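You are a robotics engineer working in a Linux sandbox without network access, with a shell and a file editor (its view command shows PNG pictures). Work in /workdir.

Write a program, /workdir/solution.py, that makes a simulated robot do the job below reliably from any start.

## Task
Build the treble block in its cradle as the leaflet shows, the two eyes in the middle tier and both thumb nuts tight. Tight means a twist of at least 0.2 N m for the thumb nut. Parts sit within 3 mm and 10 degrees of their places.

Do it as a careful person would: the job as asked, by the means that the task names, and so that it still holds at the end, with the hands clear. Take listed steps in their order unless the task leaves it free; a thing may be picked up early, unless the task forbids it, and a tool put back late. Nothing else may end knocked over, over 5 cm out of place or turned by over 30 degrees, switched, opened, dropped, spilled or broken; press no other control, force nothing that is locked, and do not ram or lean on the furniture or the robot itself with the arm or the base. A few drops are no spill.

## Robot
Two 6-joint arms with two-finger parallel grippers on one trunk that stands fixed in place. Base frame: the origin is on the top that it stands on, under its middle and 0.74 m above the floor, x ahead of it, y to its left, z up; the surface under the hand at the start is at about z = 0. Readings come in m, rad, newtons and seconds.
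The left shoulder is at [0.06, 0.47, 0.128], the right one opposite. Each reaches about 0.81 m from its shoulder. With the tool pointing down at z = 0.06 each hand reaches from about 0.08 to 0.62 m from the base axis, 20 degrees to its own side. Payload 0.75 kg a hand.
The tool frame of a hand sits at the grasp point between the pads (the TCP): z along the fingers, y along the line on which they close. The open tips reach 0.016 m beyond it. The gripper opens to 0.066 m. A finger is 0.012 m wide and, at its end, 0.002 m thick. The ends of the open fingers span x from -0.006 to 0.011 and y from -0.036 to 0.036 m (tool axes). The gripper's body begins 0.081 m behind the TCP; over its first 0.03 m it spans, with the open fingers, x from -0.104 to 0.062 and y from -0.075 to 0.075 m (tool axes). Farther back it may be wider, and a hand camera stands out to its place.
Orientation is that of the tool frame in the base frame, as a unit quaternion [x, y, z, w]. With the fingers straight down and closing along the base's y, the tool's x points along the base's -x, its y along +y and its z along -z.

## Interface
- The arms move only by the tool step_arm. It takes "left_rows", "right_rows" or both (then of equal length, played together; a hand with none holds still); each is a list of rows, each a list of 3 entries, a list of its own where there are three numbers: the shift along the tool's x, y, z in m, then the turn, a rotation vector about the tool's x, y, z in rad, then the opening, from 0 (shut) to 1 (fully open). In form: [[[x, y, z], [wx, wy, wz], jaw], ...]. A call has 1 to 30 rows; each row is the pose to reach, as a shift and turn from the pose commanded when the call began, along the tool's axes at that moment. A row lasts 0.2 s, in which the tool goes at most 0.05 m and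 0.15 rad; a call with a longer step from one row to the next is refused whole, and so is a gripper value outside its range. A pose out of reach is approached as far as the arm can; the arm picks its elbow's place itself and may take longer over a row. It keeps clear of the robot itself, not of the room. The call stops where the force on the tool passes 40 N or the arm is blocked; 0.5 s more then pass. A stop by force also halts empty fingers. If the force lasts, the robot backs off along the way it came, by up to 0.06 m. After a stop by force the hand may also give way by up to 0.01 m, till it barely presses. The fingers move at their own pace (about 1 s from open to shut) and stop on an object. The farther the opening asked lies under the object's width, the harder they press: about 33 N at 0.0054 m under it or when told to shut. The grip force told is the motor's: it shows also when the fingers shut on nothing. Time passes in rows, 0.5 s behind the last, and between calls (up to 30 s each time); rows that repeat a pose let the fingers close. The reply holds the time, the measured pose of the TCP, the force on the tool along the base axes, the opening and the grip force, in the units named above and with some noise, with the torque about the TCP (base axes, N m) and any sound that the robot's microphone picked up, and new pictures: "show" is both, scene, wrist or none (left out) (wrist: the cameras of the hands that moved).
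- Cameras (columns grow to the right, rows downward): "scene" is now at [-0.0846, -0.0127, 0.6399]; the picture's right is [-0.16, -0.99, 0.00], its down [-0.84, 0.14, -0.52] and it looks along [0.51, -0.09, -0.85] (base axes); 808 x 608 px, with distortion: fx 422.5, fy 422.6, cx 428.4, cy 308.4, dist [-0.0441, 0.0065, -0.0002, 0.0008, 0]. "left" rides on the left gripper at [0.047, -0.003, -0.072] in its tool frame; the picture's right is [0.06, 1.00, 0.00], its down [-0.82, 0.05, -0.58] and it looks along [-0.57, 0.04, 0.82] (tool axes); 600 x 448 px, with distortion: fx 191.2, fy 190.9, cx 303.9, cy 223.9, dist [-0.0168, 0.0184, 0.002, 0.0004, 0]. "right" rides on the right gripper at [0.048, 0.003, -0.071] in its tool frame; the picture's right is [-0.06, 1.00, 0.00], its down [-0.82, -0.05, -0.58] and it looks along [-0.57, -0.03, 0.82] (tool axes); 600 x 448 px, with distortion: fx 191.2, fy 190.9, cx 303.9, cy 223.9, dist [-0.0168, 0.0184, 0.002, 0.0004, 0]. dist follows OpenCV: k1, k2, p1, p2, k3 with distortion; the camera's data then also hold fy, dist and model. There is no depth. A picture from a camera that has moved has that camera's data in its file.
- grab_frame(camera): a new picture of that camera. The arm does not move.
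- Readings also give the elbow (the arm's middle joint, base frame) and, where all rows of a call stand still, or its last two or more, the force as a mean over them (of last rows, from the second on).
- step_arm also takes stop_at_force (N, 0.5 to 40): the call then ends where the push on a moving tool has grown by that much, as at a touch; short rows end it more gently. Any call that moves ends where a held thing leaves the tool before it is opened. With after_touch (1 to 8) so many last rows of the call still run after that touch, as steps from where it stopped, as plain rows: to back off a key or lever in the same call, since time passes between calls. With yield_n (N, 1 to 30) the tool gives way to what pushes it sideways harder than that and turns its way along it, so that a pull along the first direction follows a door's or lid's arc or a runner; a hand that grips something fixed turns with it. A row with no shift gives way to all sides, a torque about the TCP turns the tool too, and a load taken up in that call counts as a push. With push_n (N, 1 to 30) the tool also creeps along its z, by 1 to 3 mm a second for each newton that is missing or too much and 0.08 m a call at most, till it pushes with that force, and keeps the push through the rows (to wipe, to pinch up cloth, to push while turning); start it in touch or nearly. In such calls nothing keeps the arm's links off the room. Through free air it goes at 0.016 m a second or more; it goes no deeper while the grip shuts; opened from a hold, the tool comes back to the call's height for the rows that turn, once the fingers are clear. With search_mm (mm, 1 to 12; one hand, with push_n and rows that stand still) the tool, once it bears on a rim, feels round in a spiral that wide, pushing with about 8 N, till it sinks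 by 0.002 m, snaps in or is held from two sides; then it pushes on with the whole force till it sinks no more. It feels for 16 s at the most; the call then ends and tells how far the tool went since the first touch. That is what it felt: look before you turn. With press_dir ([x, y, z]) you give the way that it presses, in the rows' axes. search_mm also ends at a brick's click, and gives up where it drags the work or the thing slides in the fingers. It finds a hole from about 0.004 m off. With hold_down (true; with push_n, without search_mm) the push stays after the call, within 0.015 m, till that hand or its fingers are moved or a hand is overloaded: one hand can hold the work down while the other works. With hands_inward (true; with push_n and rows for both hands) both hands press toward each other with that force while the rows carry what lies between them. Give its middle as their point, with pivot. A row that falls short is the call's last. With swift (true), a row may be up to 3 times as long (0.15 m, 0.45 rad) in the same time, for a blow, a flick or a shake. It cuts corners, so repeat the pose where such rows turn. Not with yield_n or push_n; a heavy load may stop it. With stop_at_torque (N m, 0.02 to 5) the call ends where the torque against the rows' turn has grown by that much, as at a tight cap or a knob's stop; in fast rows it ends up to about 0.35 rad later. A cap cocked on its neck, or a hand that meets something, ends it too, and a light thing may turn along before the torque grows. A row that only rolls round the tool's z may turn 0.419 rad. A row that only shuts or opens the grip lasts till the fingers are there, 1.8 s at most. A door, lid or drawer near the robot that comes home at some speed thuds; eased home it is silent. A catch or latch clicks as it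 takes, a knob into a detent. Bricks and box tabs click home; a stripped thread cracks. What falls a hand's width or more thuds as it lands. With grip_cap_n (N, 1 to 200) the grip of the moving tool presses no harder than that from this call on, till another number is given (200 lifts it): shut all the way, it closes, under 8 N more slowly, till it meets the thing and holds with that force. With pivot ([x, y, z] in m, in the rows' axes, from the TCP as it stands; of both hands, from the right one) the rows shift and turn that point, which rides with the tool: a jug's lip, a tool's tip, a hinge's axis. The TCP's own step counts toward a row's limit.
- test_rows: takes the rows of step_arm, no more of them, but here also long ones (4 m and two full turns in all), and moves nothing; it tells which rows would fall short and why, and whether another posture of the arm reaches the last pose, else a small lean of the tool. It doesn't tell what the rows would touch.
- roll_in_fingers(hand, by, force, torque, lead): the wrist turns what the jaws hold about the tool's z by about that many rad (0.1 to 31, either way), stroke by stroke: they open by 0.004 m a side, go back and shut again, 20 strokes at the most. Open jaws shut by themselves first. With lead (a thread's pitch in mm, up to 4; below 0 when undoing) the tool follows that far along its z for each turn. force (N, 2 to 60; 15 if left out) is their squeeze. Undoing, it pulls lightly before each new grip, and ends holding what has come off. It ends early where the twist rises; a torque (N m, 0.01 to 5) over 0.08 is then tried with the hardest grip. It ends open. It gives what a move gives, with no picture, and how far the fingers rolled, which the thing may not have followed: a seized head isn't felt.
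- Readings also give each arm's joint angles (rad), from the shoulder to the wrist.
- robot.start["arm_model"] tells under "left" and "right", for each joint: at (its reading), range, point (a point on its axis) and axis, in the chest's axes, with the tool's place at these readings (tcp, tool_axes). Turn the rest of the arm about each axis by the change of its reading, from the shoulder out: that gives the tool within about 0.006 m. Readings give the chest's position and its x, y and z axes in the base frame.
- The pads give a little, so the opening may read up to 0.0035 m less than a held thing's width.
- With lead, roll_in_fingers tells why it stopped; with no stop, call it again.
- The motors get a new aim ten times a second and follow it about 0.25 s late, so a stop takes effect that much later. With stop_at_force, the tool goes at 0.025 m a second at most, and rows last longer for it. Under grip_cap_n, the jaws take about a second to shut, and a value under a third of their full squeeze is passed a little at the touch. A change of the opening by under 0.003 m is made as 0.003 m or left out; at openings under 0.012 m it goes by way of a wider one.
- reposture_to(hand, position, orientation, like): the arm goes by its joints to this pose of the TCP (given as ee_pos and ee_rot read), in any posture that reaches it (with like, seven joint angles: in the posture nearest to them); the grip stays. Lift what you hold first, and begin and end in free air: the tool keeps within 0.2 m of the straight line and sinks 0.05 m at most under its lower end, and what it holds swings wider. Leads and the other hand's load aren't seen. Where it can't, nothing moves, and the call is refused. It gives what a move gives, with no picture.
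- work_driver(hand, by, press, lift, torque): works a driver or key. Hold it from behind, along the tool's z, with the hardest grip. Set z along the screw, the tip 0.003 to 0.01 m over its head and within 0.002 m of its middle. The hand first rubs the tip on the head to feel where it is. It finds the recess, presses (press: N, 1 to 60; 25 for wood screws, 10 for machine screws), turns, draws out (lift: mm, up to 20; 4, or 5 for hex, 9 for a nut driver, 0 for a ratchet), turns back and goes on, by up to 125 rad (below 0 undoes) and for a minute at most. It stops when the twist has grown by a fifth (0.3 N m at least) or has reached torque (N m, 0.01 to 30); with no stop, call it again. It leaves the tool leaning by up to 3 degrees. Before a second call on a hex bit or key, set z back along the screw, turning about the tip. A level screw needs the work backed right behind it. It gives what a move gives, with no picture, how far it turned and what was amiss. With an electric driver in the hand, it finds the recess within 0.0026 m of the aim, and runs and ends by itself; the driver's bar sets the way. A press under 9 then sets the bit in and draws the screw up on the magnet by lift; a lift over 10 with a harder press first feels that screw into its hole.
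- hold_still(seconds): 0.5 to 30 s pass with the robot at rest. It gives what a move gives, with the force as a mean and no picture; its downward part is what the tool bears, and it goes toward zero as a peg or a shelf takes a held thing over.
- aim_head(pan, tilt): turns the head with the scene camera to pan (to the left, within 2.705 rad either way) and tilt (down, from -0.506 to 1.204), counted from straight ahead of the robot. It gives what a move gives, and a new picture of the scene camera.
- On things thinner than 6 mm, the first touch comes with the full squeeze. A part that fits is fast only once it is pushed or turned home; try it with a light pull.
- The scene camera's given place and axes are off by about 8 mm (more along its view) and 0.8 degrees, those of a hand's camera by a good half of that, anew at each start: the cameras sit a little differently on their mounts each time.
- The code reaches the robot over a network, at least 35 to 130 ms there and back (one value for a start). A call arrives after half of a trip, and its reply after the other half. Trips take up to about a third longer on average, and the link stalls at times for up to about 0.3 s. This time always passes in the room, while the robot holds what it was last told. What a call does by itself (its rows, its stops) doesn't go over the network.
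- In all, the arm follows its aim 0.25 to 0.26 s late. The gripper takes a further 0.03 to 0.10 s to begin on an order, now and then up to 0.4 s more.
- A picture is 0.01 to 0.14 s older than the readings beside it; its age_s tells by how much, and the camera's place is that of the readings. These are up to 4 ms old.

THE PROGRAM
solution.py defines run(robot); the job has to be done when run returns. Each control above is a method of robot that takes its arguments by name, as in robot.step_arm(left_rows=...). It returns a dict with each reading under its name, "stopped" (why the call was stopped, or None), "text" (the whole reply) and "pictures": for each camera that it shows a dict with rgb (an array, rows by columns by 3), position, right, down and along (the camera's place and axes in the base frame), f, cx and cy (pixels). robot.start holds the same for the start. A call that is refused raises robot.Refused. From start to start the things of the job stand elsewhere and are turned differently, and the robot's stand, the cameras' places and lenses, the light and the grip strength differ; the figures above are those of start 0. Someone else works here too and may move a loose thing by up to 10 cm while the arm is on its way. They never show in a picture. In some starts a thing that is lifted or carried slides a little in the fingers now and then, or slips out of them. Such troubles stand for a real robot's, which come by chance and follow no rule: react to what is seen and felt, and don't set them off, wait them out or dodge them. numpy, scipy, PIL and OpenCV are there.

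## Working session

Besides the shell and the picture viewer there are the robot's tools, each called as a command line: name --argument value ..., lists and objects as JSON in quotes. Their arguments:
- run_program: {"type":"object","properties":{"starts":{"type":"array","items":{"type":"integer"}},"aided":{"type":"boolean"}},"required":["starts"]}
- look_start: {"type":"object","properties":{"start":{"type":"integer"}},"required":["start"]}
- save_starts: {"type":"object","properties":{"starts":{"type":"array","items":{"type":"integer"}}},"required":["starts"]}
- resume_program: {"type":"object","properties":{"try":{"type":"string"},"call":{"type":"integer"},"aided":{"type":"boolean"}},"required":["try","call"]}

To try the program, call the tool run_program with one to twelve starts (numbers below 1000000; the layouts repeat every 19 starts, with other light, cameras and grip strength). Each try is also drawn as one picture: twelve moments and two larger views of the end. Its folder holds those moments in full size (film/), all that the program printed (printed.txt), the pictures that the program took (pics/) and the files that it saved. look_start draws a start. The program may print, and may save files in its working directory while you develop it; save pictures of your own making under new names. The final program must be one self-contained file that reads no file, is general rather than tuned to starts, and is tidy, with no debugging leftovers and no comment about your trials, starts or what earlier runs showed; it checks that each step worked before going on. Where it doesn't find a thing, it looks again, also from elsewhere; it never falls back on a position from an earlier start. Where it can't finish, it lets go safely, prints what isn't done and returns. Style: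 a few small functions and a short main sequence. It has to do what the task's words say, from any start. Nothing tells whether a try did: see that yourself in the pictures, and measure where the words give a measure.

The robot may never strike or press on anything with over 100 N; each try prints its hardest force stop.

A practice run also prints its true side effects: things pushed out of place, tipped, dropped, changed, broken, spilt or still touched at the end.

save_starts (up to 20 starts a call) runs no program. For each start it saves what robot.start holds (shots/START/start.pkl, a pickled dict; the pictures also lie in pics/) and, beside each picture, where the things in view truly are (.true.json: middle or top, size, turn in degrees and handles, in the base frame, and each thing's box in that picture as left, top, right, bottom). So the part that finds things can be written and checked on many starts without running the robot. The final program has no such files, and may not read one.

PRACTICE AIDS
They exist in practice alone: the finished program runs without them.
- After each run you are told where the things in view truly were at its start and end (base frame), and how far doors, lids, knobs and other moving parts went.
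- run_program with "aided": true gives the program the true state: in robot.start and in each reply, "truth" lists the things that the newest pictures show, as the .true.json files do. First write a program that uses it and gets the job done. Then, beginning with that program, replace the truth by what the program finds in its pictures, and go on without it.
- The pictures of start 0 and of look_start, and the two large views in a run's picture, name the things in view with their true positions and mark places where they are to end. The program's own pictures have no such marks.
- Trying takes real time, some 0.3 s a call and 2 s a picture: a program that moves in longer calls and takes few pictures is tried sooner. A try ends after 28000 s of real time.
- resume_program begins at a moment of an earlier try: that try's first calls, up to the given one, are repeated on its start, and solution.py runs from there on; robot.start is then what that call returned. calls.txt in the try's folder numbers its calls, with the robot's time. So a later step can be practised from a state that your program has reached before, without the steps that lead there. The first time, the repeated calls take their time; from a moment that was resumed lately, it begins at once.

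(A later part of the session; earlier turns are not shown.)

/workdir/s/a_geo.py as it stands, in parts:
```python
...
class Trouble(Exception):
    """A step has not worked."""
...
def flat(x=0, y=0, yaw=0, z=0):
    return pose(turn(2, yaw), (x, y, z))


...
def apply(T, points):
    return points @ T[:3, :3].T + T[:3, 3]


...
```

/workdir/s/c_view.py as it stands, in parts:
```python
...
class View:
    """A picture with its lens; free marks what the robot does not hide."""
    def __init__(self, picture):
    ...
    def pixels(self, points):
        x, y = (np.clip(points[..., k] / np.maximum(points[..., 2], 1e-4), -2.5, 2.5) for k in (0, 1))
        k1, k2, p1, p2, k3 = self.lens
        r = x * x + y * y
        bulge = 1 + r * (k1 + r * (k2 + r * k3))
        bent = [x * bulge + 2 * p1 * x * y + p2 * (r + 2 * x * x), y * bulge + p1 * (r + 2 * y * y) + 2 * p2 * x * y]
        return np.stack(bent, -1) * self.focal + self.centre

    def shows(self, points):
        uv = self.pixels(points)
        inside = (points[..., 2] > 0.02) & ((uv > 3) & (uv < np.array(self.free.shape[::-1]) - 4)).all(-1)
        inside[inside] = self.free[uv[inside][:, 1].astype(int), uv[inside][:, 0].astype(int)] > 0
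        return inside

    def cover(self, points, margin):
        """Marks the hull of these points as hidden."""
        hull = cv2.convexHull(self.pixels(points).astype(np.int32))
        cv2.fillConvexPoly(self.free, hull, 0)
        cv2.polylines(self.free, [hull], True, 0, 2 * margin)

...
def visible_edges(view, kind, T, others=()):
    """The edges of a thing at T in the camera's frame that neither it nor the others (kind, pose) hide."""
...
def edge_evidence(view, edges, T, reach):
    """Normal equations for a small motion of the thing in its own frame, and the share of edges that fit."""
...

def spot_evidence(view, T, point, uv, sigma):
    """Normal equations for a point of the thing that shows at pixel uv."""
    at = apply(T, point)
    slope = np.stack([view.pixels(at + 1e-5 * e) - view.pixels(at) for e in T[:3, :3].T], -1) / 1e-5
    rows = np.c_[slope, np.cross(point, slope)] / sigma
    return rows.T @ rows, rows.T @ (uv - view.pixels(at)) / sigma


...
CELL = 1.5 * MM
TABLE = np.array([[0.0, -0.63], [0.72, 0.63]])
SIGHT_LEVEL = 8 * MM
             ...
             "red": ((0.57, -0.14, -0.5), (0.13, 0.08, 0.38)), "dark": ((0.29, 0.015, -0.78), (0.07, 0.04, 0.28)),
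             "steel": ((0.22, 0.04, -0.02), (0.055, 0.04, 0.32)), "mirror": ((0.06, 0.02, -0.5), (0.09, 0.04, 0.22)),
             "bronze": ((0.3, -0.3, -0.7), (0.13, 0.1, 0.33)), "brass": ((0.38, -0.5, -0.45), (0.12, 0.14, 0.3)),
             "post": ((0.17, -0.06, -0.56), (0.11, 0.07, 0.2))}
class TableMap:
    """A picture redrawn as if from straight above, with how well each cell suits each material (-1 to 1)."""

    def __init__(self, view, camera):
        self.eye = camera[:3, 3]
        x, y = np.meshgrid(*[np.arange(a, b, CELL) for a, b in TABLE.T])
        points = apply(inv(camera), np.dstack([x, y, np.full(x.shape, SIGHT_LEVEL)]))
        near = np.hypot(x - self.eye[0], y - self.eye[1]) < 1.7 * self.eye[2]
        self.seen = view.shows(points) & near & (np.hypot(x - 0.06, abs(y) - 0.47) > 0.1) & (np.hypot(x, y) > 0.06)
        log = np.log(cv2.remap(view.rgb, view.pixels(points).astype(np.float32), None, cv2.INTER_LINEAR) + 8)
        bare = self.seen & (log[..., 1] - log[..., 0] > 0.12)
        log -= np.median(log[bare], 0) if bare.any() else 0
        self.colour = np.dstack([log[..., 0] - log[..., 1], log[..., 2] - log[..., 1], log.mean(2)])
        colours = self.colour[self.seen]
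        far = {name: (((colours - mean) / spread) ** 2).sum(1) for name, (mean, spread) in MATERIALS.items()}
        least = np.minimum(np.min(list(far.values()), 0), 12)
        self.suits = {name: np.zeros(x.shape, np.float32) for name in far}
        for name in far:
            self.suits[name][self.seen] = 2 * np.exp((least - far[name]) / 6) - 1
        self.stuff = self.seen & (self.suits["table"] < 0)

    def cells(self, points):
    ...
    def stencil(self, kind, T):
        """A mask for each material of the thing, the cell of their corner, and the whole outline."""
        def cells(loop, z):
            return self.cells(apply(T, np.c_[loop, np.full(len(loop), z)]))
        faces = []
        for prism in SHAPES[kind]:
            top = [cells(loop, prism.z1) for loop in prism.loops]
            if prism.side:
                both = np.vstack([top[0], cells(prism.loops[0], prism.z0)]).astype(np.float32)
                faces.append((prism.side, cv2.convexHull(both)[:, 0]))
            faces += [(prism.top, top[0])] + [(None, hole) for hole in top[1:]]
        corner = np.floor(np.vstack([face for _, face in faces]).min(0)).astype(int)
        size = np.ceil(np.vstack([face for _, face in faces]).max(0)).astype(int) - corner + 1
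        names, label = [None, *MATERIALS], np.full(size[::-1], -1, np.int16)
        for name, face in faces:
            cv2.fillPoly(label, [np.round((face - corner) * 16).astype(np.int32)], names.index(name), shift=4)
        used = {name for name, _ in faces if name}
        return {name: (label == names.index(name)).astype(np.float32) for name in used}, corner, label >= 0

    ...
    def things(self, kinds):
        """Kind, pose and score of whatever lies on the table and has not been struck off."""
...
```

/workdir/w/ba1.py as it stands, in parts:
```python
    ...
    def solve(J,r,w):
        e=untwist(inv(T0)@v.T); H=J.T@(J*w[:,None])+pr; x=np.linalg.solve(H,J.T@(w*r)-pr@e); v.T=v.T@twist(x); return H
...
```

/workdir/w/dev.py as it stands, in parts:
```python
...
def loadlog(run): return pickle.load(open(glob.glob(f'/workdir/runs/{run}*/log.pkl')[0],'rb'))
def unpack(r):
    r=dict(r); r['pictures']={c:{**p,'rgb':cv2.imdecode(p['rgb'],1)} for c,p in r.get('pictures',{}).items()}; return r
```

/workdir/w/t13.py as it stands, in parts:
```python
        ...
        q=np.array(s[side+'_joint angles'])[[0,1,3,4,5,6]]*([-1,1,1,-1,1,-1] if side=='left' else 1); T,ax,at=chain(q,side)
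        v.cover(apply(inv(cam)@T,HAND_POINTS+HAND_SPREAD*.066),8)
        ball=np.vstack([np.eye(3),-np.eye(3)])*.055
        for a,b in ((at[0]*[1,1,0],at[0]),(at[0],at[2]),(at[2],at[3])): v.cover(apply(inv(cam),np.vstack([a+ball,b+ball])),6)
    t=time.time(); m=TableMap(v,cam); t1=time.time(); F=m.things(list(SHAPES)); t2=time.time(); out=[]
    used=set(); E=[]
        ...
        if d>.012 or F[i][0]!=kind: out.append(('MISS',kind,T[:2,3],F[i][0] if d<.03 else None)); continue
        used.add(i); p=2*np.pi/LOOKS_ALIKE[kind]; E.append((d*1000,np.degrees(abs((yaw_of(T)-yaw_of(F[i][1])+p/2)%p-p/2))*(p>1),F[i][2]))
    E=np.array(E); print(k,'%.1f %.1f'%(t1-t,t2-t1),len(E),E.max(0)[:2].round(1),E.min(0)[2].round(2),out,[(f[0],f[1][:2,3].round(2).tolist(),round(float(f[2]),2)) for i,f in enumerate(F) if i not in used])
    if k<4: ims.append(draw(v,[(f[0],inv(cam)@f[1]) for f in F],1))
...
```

View /workdir/w/a.png

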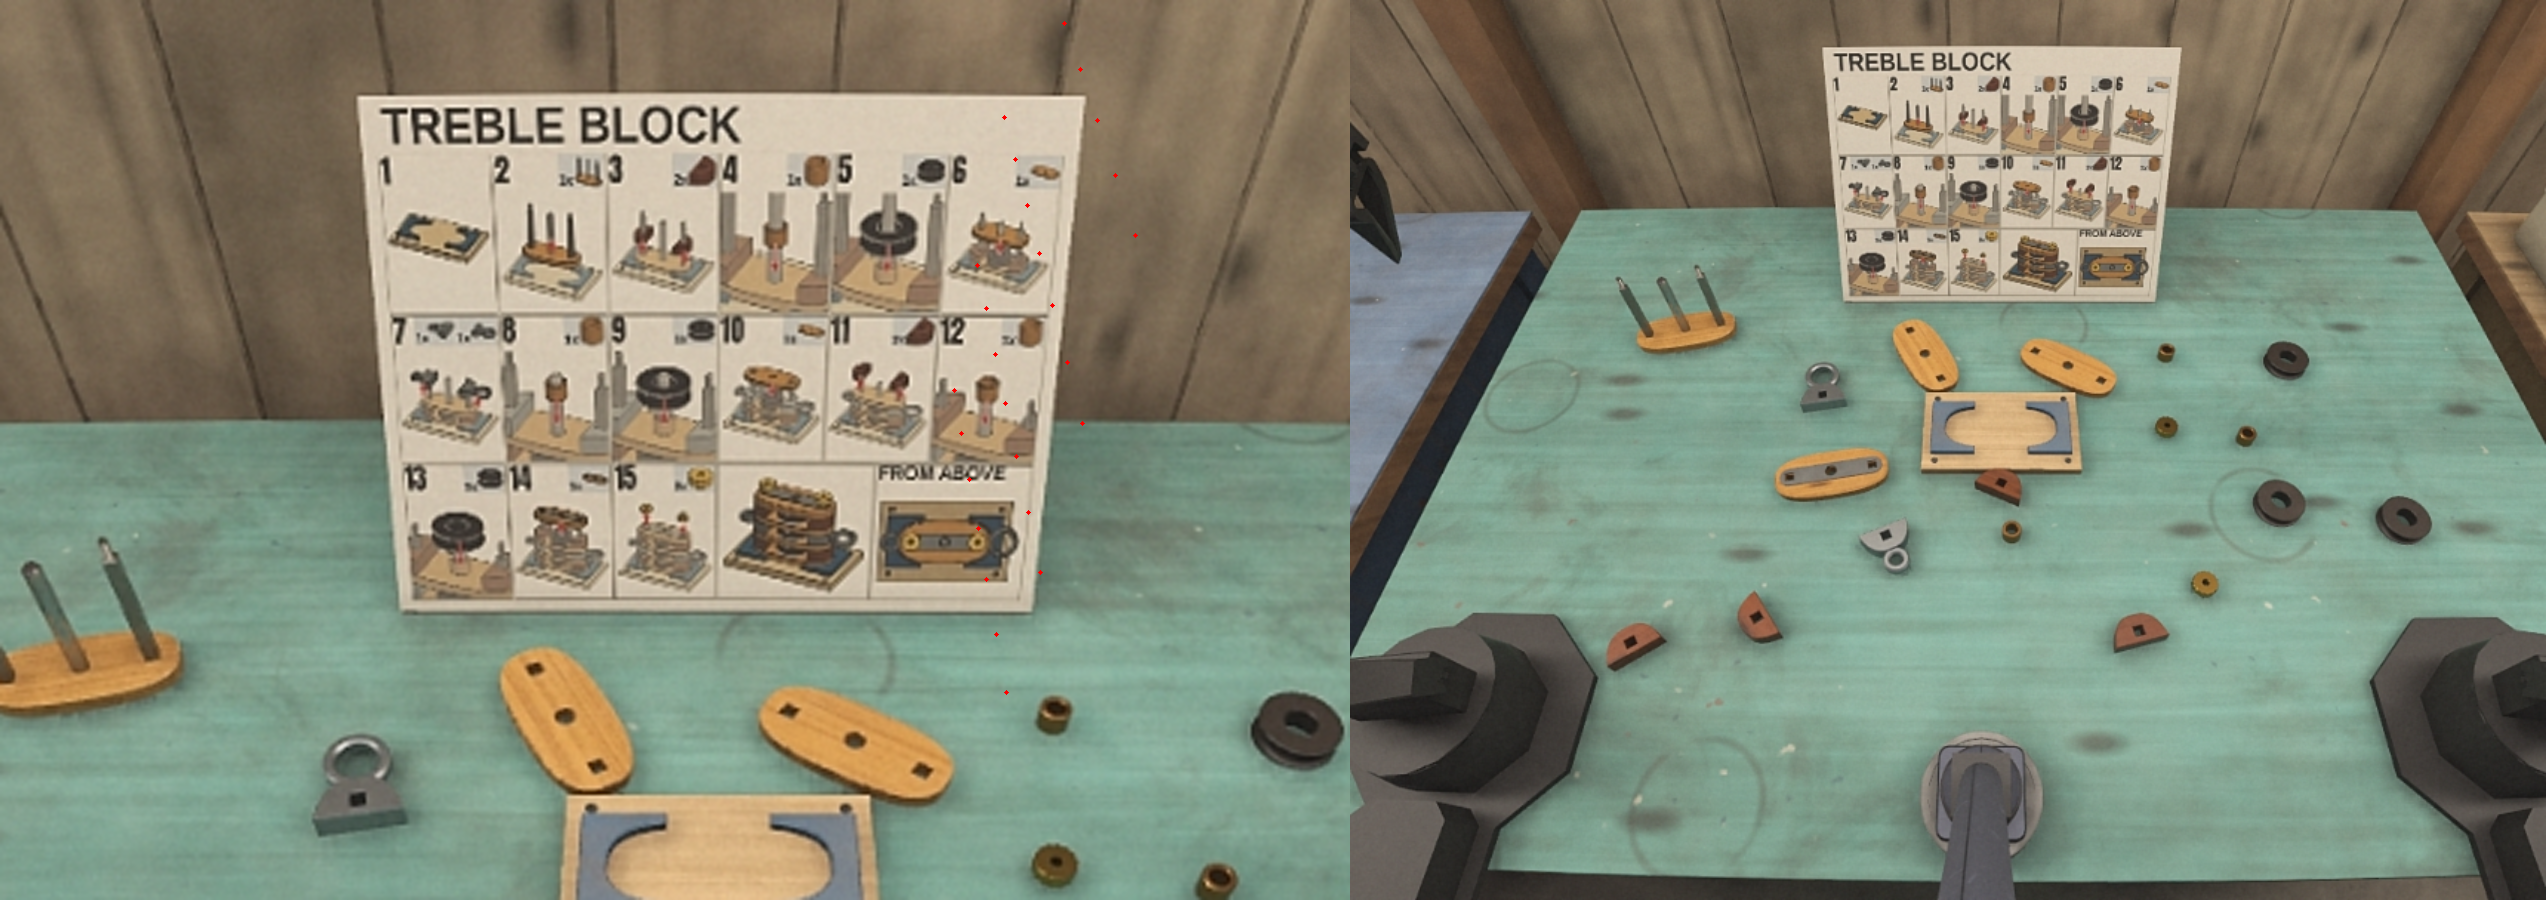

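```bash
cd /workdir; cat > w/t15.py <<'E'
from dev import *
log=loadlog('007'); r=[unpack(l[2]) for l in log if 'scene' in l[2].get('pictures',{})][1]; p=r['pictures']['scene']; v=View(p)
K=np.array([[v.focal[0],0,v.centre[0]],[0,v.focal[1],v.centre[1]],[0,0,1]])
uv=np.array([[334,204],[544,204],[319.3,32],[561.7,32],[158,142],[720,143]],float)
d=np.c_[cv2.undistortPoints(uv[:,None],K,np.array(v.lens))[:,0],np.ones(6)]@v.told[:3,:3].T; e=v.told[:3,3]
F=e+d*(-e[2]/d[:,2:]); print(F[[0,1,4,5]]); w=F[0,1]-F[1,1]; s=w/(d[2,1]-d[3,1]); print(e+d[2:4]*s)
E
python3 w/t15.py
```

```text
[[ 0.57   0.184  0.   ]
 [ 0.57  -0.226  0.   ]
 [ 0.767  0.6    0.   ]
 [ 0.763 -0.646  0.   ]]
[[ 0.722  0.184  0.252]
 [ 0.722 -0.225  0.252]]
```

```bash
cd /workdir; python3 - <<'E'
s=open('s/c_view.py').read()
s=s.replace("TABLE = np.array([[0.0, -0.63], [0.72, 0.63]])","TABLE = np.array([[0.0, -0.76], [0.8, 0.76]])")
s=s.replace('''    def __init__(self, view, camera):
        self.eye''','''    def __init__(self, view, camera, bounds=TABLE):
        self.eye''')
s=s.replace('''        self.seen = view.shows(points) & near & (np.hypot(x - 0.06, abs(y) - 0.47) > 0.1) & (np.hypot(x, y) > 0.06)
        log = np.log(cv2.remap(view.rgb, view.pixels(points).astype(np.float32), None, cv2.INTER_LINEAR) + 8)
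''','''        self.seen = near & (x < bounds[1, 0]) & (y > bounds[0, 1]) & (y < bounds[1, 1])
        self.seen &= (np.hypot(x - 0.06, abs(y) - 0.47) > 0.1) & (np.hypot(x, y) > 0.06)
        self.seen[self.seen] = view.shows(points[self.seen])
        uv = np.zeros((*x.shape, 2), np.float32)
        uv[self.seen] = view.pixels(points[self.seen])
        log = np.log(cv2.remap(view.rgb, uv, None, cv2.INTER_LINEAR) + 8)
''')
s=s.replace('''        self.stuff = self.seen & (self.suits["table"] < 0)
''','''        self.suits["post"] = np.max([self.suits["post"], self.suits["steel"], np.minimum(self.suits["oak"], 0)], 0)
        self.stuff = self.seen & (self.suits["table"] < 0)

    def table_bounds(self):
        bare = cv2.erode((self.suits["table"] > 0.5).astype(np.uint8), np.ones((5, 5)))
        _, labels, stats, _ = cv2.connectedComponentsWithStats(bare)
        cells = np.argwhere(labels == 1 + stats[1:, cv2.CC_STAT_AREA].argmax())[:, ::-1]
        return TABLE[0] + np.percentile(cells, [0.2, 99.8], axis=0) * CELL

    def leaflet(self):
        """The corners of the leaflet, which leans back from a long white foot."""
        paper = ((self.suits["steel"] > 0) & self.stuff).astype(np.uint8)
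        paper = cv2.morphologyEx(paper, cv2.MORPH_CLOSE, np.ones((3, 3)))
        cells = np.argwhere(cv2.morphologyEx(paper, cv2.MORPH_OPEN, np.ones((161, 1))))[:, ::-1]
        if not len(cells):
            raise Trouble("the leaflet is not in sight")
        foot = TABLE[0] + cells[cells[:, 0] < cells[:, 0].min() + 8] * CELL
        return np.array([[foot[:, 0].min() + back, y, z] for back, z in ((0, 0), (0.155, 0.26))
                         for y in (foot[:, 1].min(), foot[:, 1].max())])
''')
s=s.replace('''            cv2.fillPoly(label, [np.round((face - corner) * 16).astype(np.int32)], names.index(name), shift=4)
''','''            face = [np.round((face - corner) * 16).astype(np.int32)]
            cv2.fillPoly(label, face, names.index(name), shift=4)
            cv2.polylines(label, face, True, 0, shift=4)
''')
s=s.replace('''"bronze": ((0.3, -0.3, -0.7), (0.13, 0.1, 0.33)), "brass": ((0.38, -0.5, -0.45), (0.12, 0.14, 0.3)),''','''"bronze": ((0.3, -0.28, -0.7), (0.13, 0.1, 0.33)), "brass": ((0.45, -0.52, -0.45), (0.13, 0.14, 0.3)),''')
s=s.replace('''"steel": ((0.22, 0.04, -0.02), (0.055, 0.04, 0.32))''','''"steel": ((0.25, 0.025, -0.05), (0.06, 0.045, 0.32))''')
s=s.replace('''def spot_evidence(''','''def fit_on_table(view, camera, kind, T):
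    """Slides and turns a thing on the table till its edges fit. Returns its pose and the share that fit."""
    share, free = 0, [0, 1, 5]
    for reach in (4, 3, 2, 2):
        edges = visible_edges(view, kind, inv(camera) @ T)
        if len(edges) < 20:
            return T, 0
        H, g, share = edge_evidence(view, edges, inv(camera) @ T, reach)
        stiff = np.diag([1e4, 1e4, 1e2 if LOOKS_ALIKE[kind] < 3 else 1e9])
        T = T @ flat(*np.linalg.solve(H[np.ix_(free, free)] + stiff, g[free]))
    return T, share


def spot_evidence(''')
open('s/c_view.py','w').write(s)
s=open('w/t13.py').read()
s=s.replace("t=time.time(); m=TableMap(v,cam); t1=time.time(); F=m.things(list(SHAPES)); t2","""t=time.time(); m=TableMap(v,cam); B=m.table_bounds()
    try: L=m.leaflet()
    except Trouble: L=np.array([[x,y,z] for x,z in((B[1,0]-.19,0),(B[1,0]-.03,.26)) for y in B[:,1].mean()+np.array([-.21,.21])]); print('no leaflet')
    print('   ',B.ravel(),L[:2,:2].ravel()); v.cover(apply(inv(cam),L),3); m=TableMap(v,cam,B); t1=time.time(); F=m.things(list(SHAPES)); F=[(f[0],*fit_on_table(v,cam,f[0],f[1]),f[2]) for f in F]; t2""")
s=s.replace("F[i][2]))","F[i][2],F[i][3]))").replace("E.min(0)[2].round(2)","E.min(0)[2:].round(2)").replace("round(float(f[2]),2))","round(float(f[2]),2),round(float(f[3]),2))").replace("v.cover(apply(inv(cam)@T,HAND_POINTS+HAND_SPREAD*.066),8)","H=HAND_POINTS+HAND_SPREAD*.066\n        for part in (HAND_SPREAD[:,1]>0,HAND_SPREAD[:,1]<0,HAND_SPREAD[:,1]==0): v.cover(apply(inv(cam)@T,H[part]),8)")
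open('w/t13.py','w').write(s)
E
python3 w/t13.py
```

```text
3210
no leaflet
    [ 0.002 -0.705  0.789  0.421] [ 0.599 -0.352  0.599  0.068]
0 0.7 1.8 14 [1.7 2.2] [0.8  0.75] [] [('partition', [0.6, -0.5], 0.99, 0.44), ('nut', [0.36, -0.34], 0.77, 0.43), ('cradle', [0.39, -0.07], 0.99, 0.82)]
    [ 0.002 -0.463  0.725  0.755] [0.753 0.074 0.753 0.329]
1 0.6 2.6 14 [2.3 2.7] [0.84 0.6 ] [] [('nut', [0.23, -0.21], 0.85, 0.6), ('cradle', [0.39, 0.13], 0.97, 0.81), ('large eye', [0.61, 0.13], 0.53, 0.84), ('small eye', [0.6, 0.08], 0.65, 0.57)]
    [ 0.002 -0.598  0.664  0.667] [ 0.603 -0.052  0.603  0.23 ]
2 0.6 1.8 14 [1.5 1.5] [0.84 0.53] [('MISS', 'bolted cheek', array([0.524, 0.336]), None)] [('nut', [0.36, -0.44], 0.8, 0.46), ('nut', [0.21, -0.39], 0.76, 0.55), ('cradle', [0.39, 0.03], 0.99, 0.82)]
no leaflet
    [ 0.002 -0.653  0.609  0.613] [ 0.419 -0.23   0.419  0.19 ]
3 0.5 1.5 12 [2.3 0.9] [0.86 0.55] [] [('nut', [0.2, -0.22], 0.84, 0.69), ('nut', [0.4, -0.21], 0.84, 0.5), ('cradle', [0.39, -0.02], 0.98, 0.51)]
no leaflet
    [ 0.    -0.471  0.734  0.716] [ 0.544 -0.087  0.544  0.333]
4 0.6 1.7 16 [2.4 2.9] [0.71 0.67] [] [('nut', [0.33, -0.33], 0.79, 0.45), ('bush', [0.46, -0.22], 0.52, 0.52), ('cradle', [0.34, 0.08], 0.99, 0.85)]
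no leaflet
    [ 0.003 -0.556  0.672  0.611] [ 0.482 -0.183  0.482  0.237]
5 0.5 1.3 14 [2.1 1.3] [0.85 0.65] [] [('nut', [0.24, -0.3], 0.82, 0.61), ('cradle', [0.39, -0.02], 0.94, 0.84)]
no leaflet
    [ 0.002 -0.688  0.648  0.566] [ 0.458 -0.271  0.458  0.149]
6 0.5 1.5 13 [1.7 1.9] [0.84 0.75] [] [('nut', [0.36, -0.38], 0.79, 0.44), ('cradle', [0.39, -0.07], 0.98, 0.75), ('nut', [0.52, 0.28], 0.75, 0.58)]
    [ 0.002 -0.652  0.702  0.615] [ 0.594 -0.176  0.594  0.197]
7 0.7 1.7 16 [1.8 2.5] [0.84 0.71] [] [('cradle', [0.39, -0.02], 0.99, 0.82), ('nut', [0.26, 0.05], 0.86, 0.64)]
    [ 0.002 -0.603  0.701  0.667] [ 0.603 -0.02   0.603  0.224]
8 0.6 1.6 13 [2.5 1.9] [0.85 0.52] [] [('nut', [0.2, -0.18], 0.81, 0.67), ('cradle', [0.39, 0.03], 1.0, 0.84)]
    [ 0.002 -0.655  0.719  0.55 ] [ 0.549 -0.235  0.549  0.032]
9 0.6 1.6 15 [1.9 1.5] [0.8 0.6] [] [('nut', [0.23, -0.26], 0.76, 0.58), ('cradle', [0.34, -0.02], 1.0, 0.83)]
    [ 0.002 -0.554  0.714  0.713] [ 0.553 -0.131  0.553  0.161]
10 0.6 1.8 16 [1.7 2.4] [0.77 0.73] [] [('nut', [0.34, -0.4], 0.76, 0.44), ('cradle', [0.34, 0.08], 0.98, 0.83)]
no leaflet
    [ 0.002 -0.573  0.684  0.615] [ 0.494 -0.189  0.494  0.231]
11 0.6 1.9 15 [2.7 2.8] [0.88 0.42] [] [('nut', [0.23, -0.26], 0.79, 0.6), ('nut', [0.46, -0.12], 0.7, 0.56), ('cradle', [0.34, -0.02], 0.97, 0.85)]
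no leaflet
    [ 0.    -0.607  0.663  0.557] [ 0.473 -0.235  0.473  0.185]
12 0.5 1.6 15 [1.6 1.4] [0.77 0.59] [('MISS', 'wooden spacer', array([0.459, 0.127]), None)] [('nut', [0.24, -0.36], 0.8, 0.55), ('bush', [0.39, -0.13], 0.48, 0.54), ('cradle', [0.29, 0.03], 0.99, 0.87), ('small eye', [0.51, 0.22], 0.69, 0.47)]
    [ 0.002 -0.703  0.66   0.526] [ 0.603 -0.281  0.603  0.004]
13 0.6 1.5 15 [2.6 1.4] [0.79 0.7 ] [] [('nut', [0.47, -0.4], 0.51, 0.46), ('cradle', [0.39, -0.07], 0.99, 0.82), ('nut', [0.51, 0.19], 0.26, 0.74)]
    [ 0.002 -0.753  0.798  0.516] [ 0.603 -0.353  0.603  0.071]
14 0.7 1.7 16 [2. 1.] [0.83 0.51] [] [('bush', [0.41, -0.42], 0.64, 0.43), ('cradle', [0.39, -0.12], 0.97, 0.81)]
no leaflet
    [ 0.002 -0.606  0.725  0.597] [ 0.534 -0.214  0.534  0.206]
15 0.5 2.2 11 [2.1 1.1] [0.75 0.82] [('MISS', 'bolted cheek', array([0.498, 0.149]), None), ('MISS', 'partition', array([ 0.52, -0.17]), 'nut'), ('MISS', 'sheave', array([ 0.604, -0.253]), None), ('MISS', 'strapped cheek', array([ 0.509, -0.026]), None)] [('nut', [0.53, -0.29], 0.57, 0.43), ('nut', [0.36, -0.28], 0.77, 0.43), ('nut', [0.5, -0.15], 0.21, 0.48), ('nut', [0.5, -0.19], 0.3, 0.44), ('cradle', [0.39, 0.03], 0.99, 0.81), ('small eye', [0.62, 0.34], 0.55, 0.62)]
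    [ 0.002 -0.705  0.719  0.566] [ 0.596 -0.276  0.596  0.092]
16 0.6 1.6 15 [2.2 2.2] [0.83 0.76] [('MISS', 'bush', array([ 0.622, -0.303]), None)] [('cradle', [0.39, -0.07], 0.99, 0.8), ('bush', [0.36, -0.18], 0.48, 0.62)]
    [ 0.002 -0.706  0.737  0.478] [ 0.553 -0.265  0.553 -0.014]
17 0.6 1.7 14 [1.3 2.4] [0.73 0.61] [] [('nut', [0.18, -0.41], 0.83, 0.54), ('cradle', [0.34, -0.07], 0.99, 0.83), ('nut', [0.52, -0.21], 0.7, 0.44)]
no leaflet
    [ 0.002 -0.703  0.687  0.496] [ 0.497 -0.314  0.497  0.106]
18 0.5 1.4 13 [2.  1.5] [0.86 0.63] [('MISS', 'bolted cheek', array([0.497, 0.125]), None)] [('cradle', [0.39, -0.07], 1.0, 0.79)]
```

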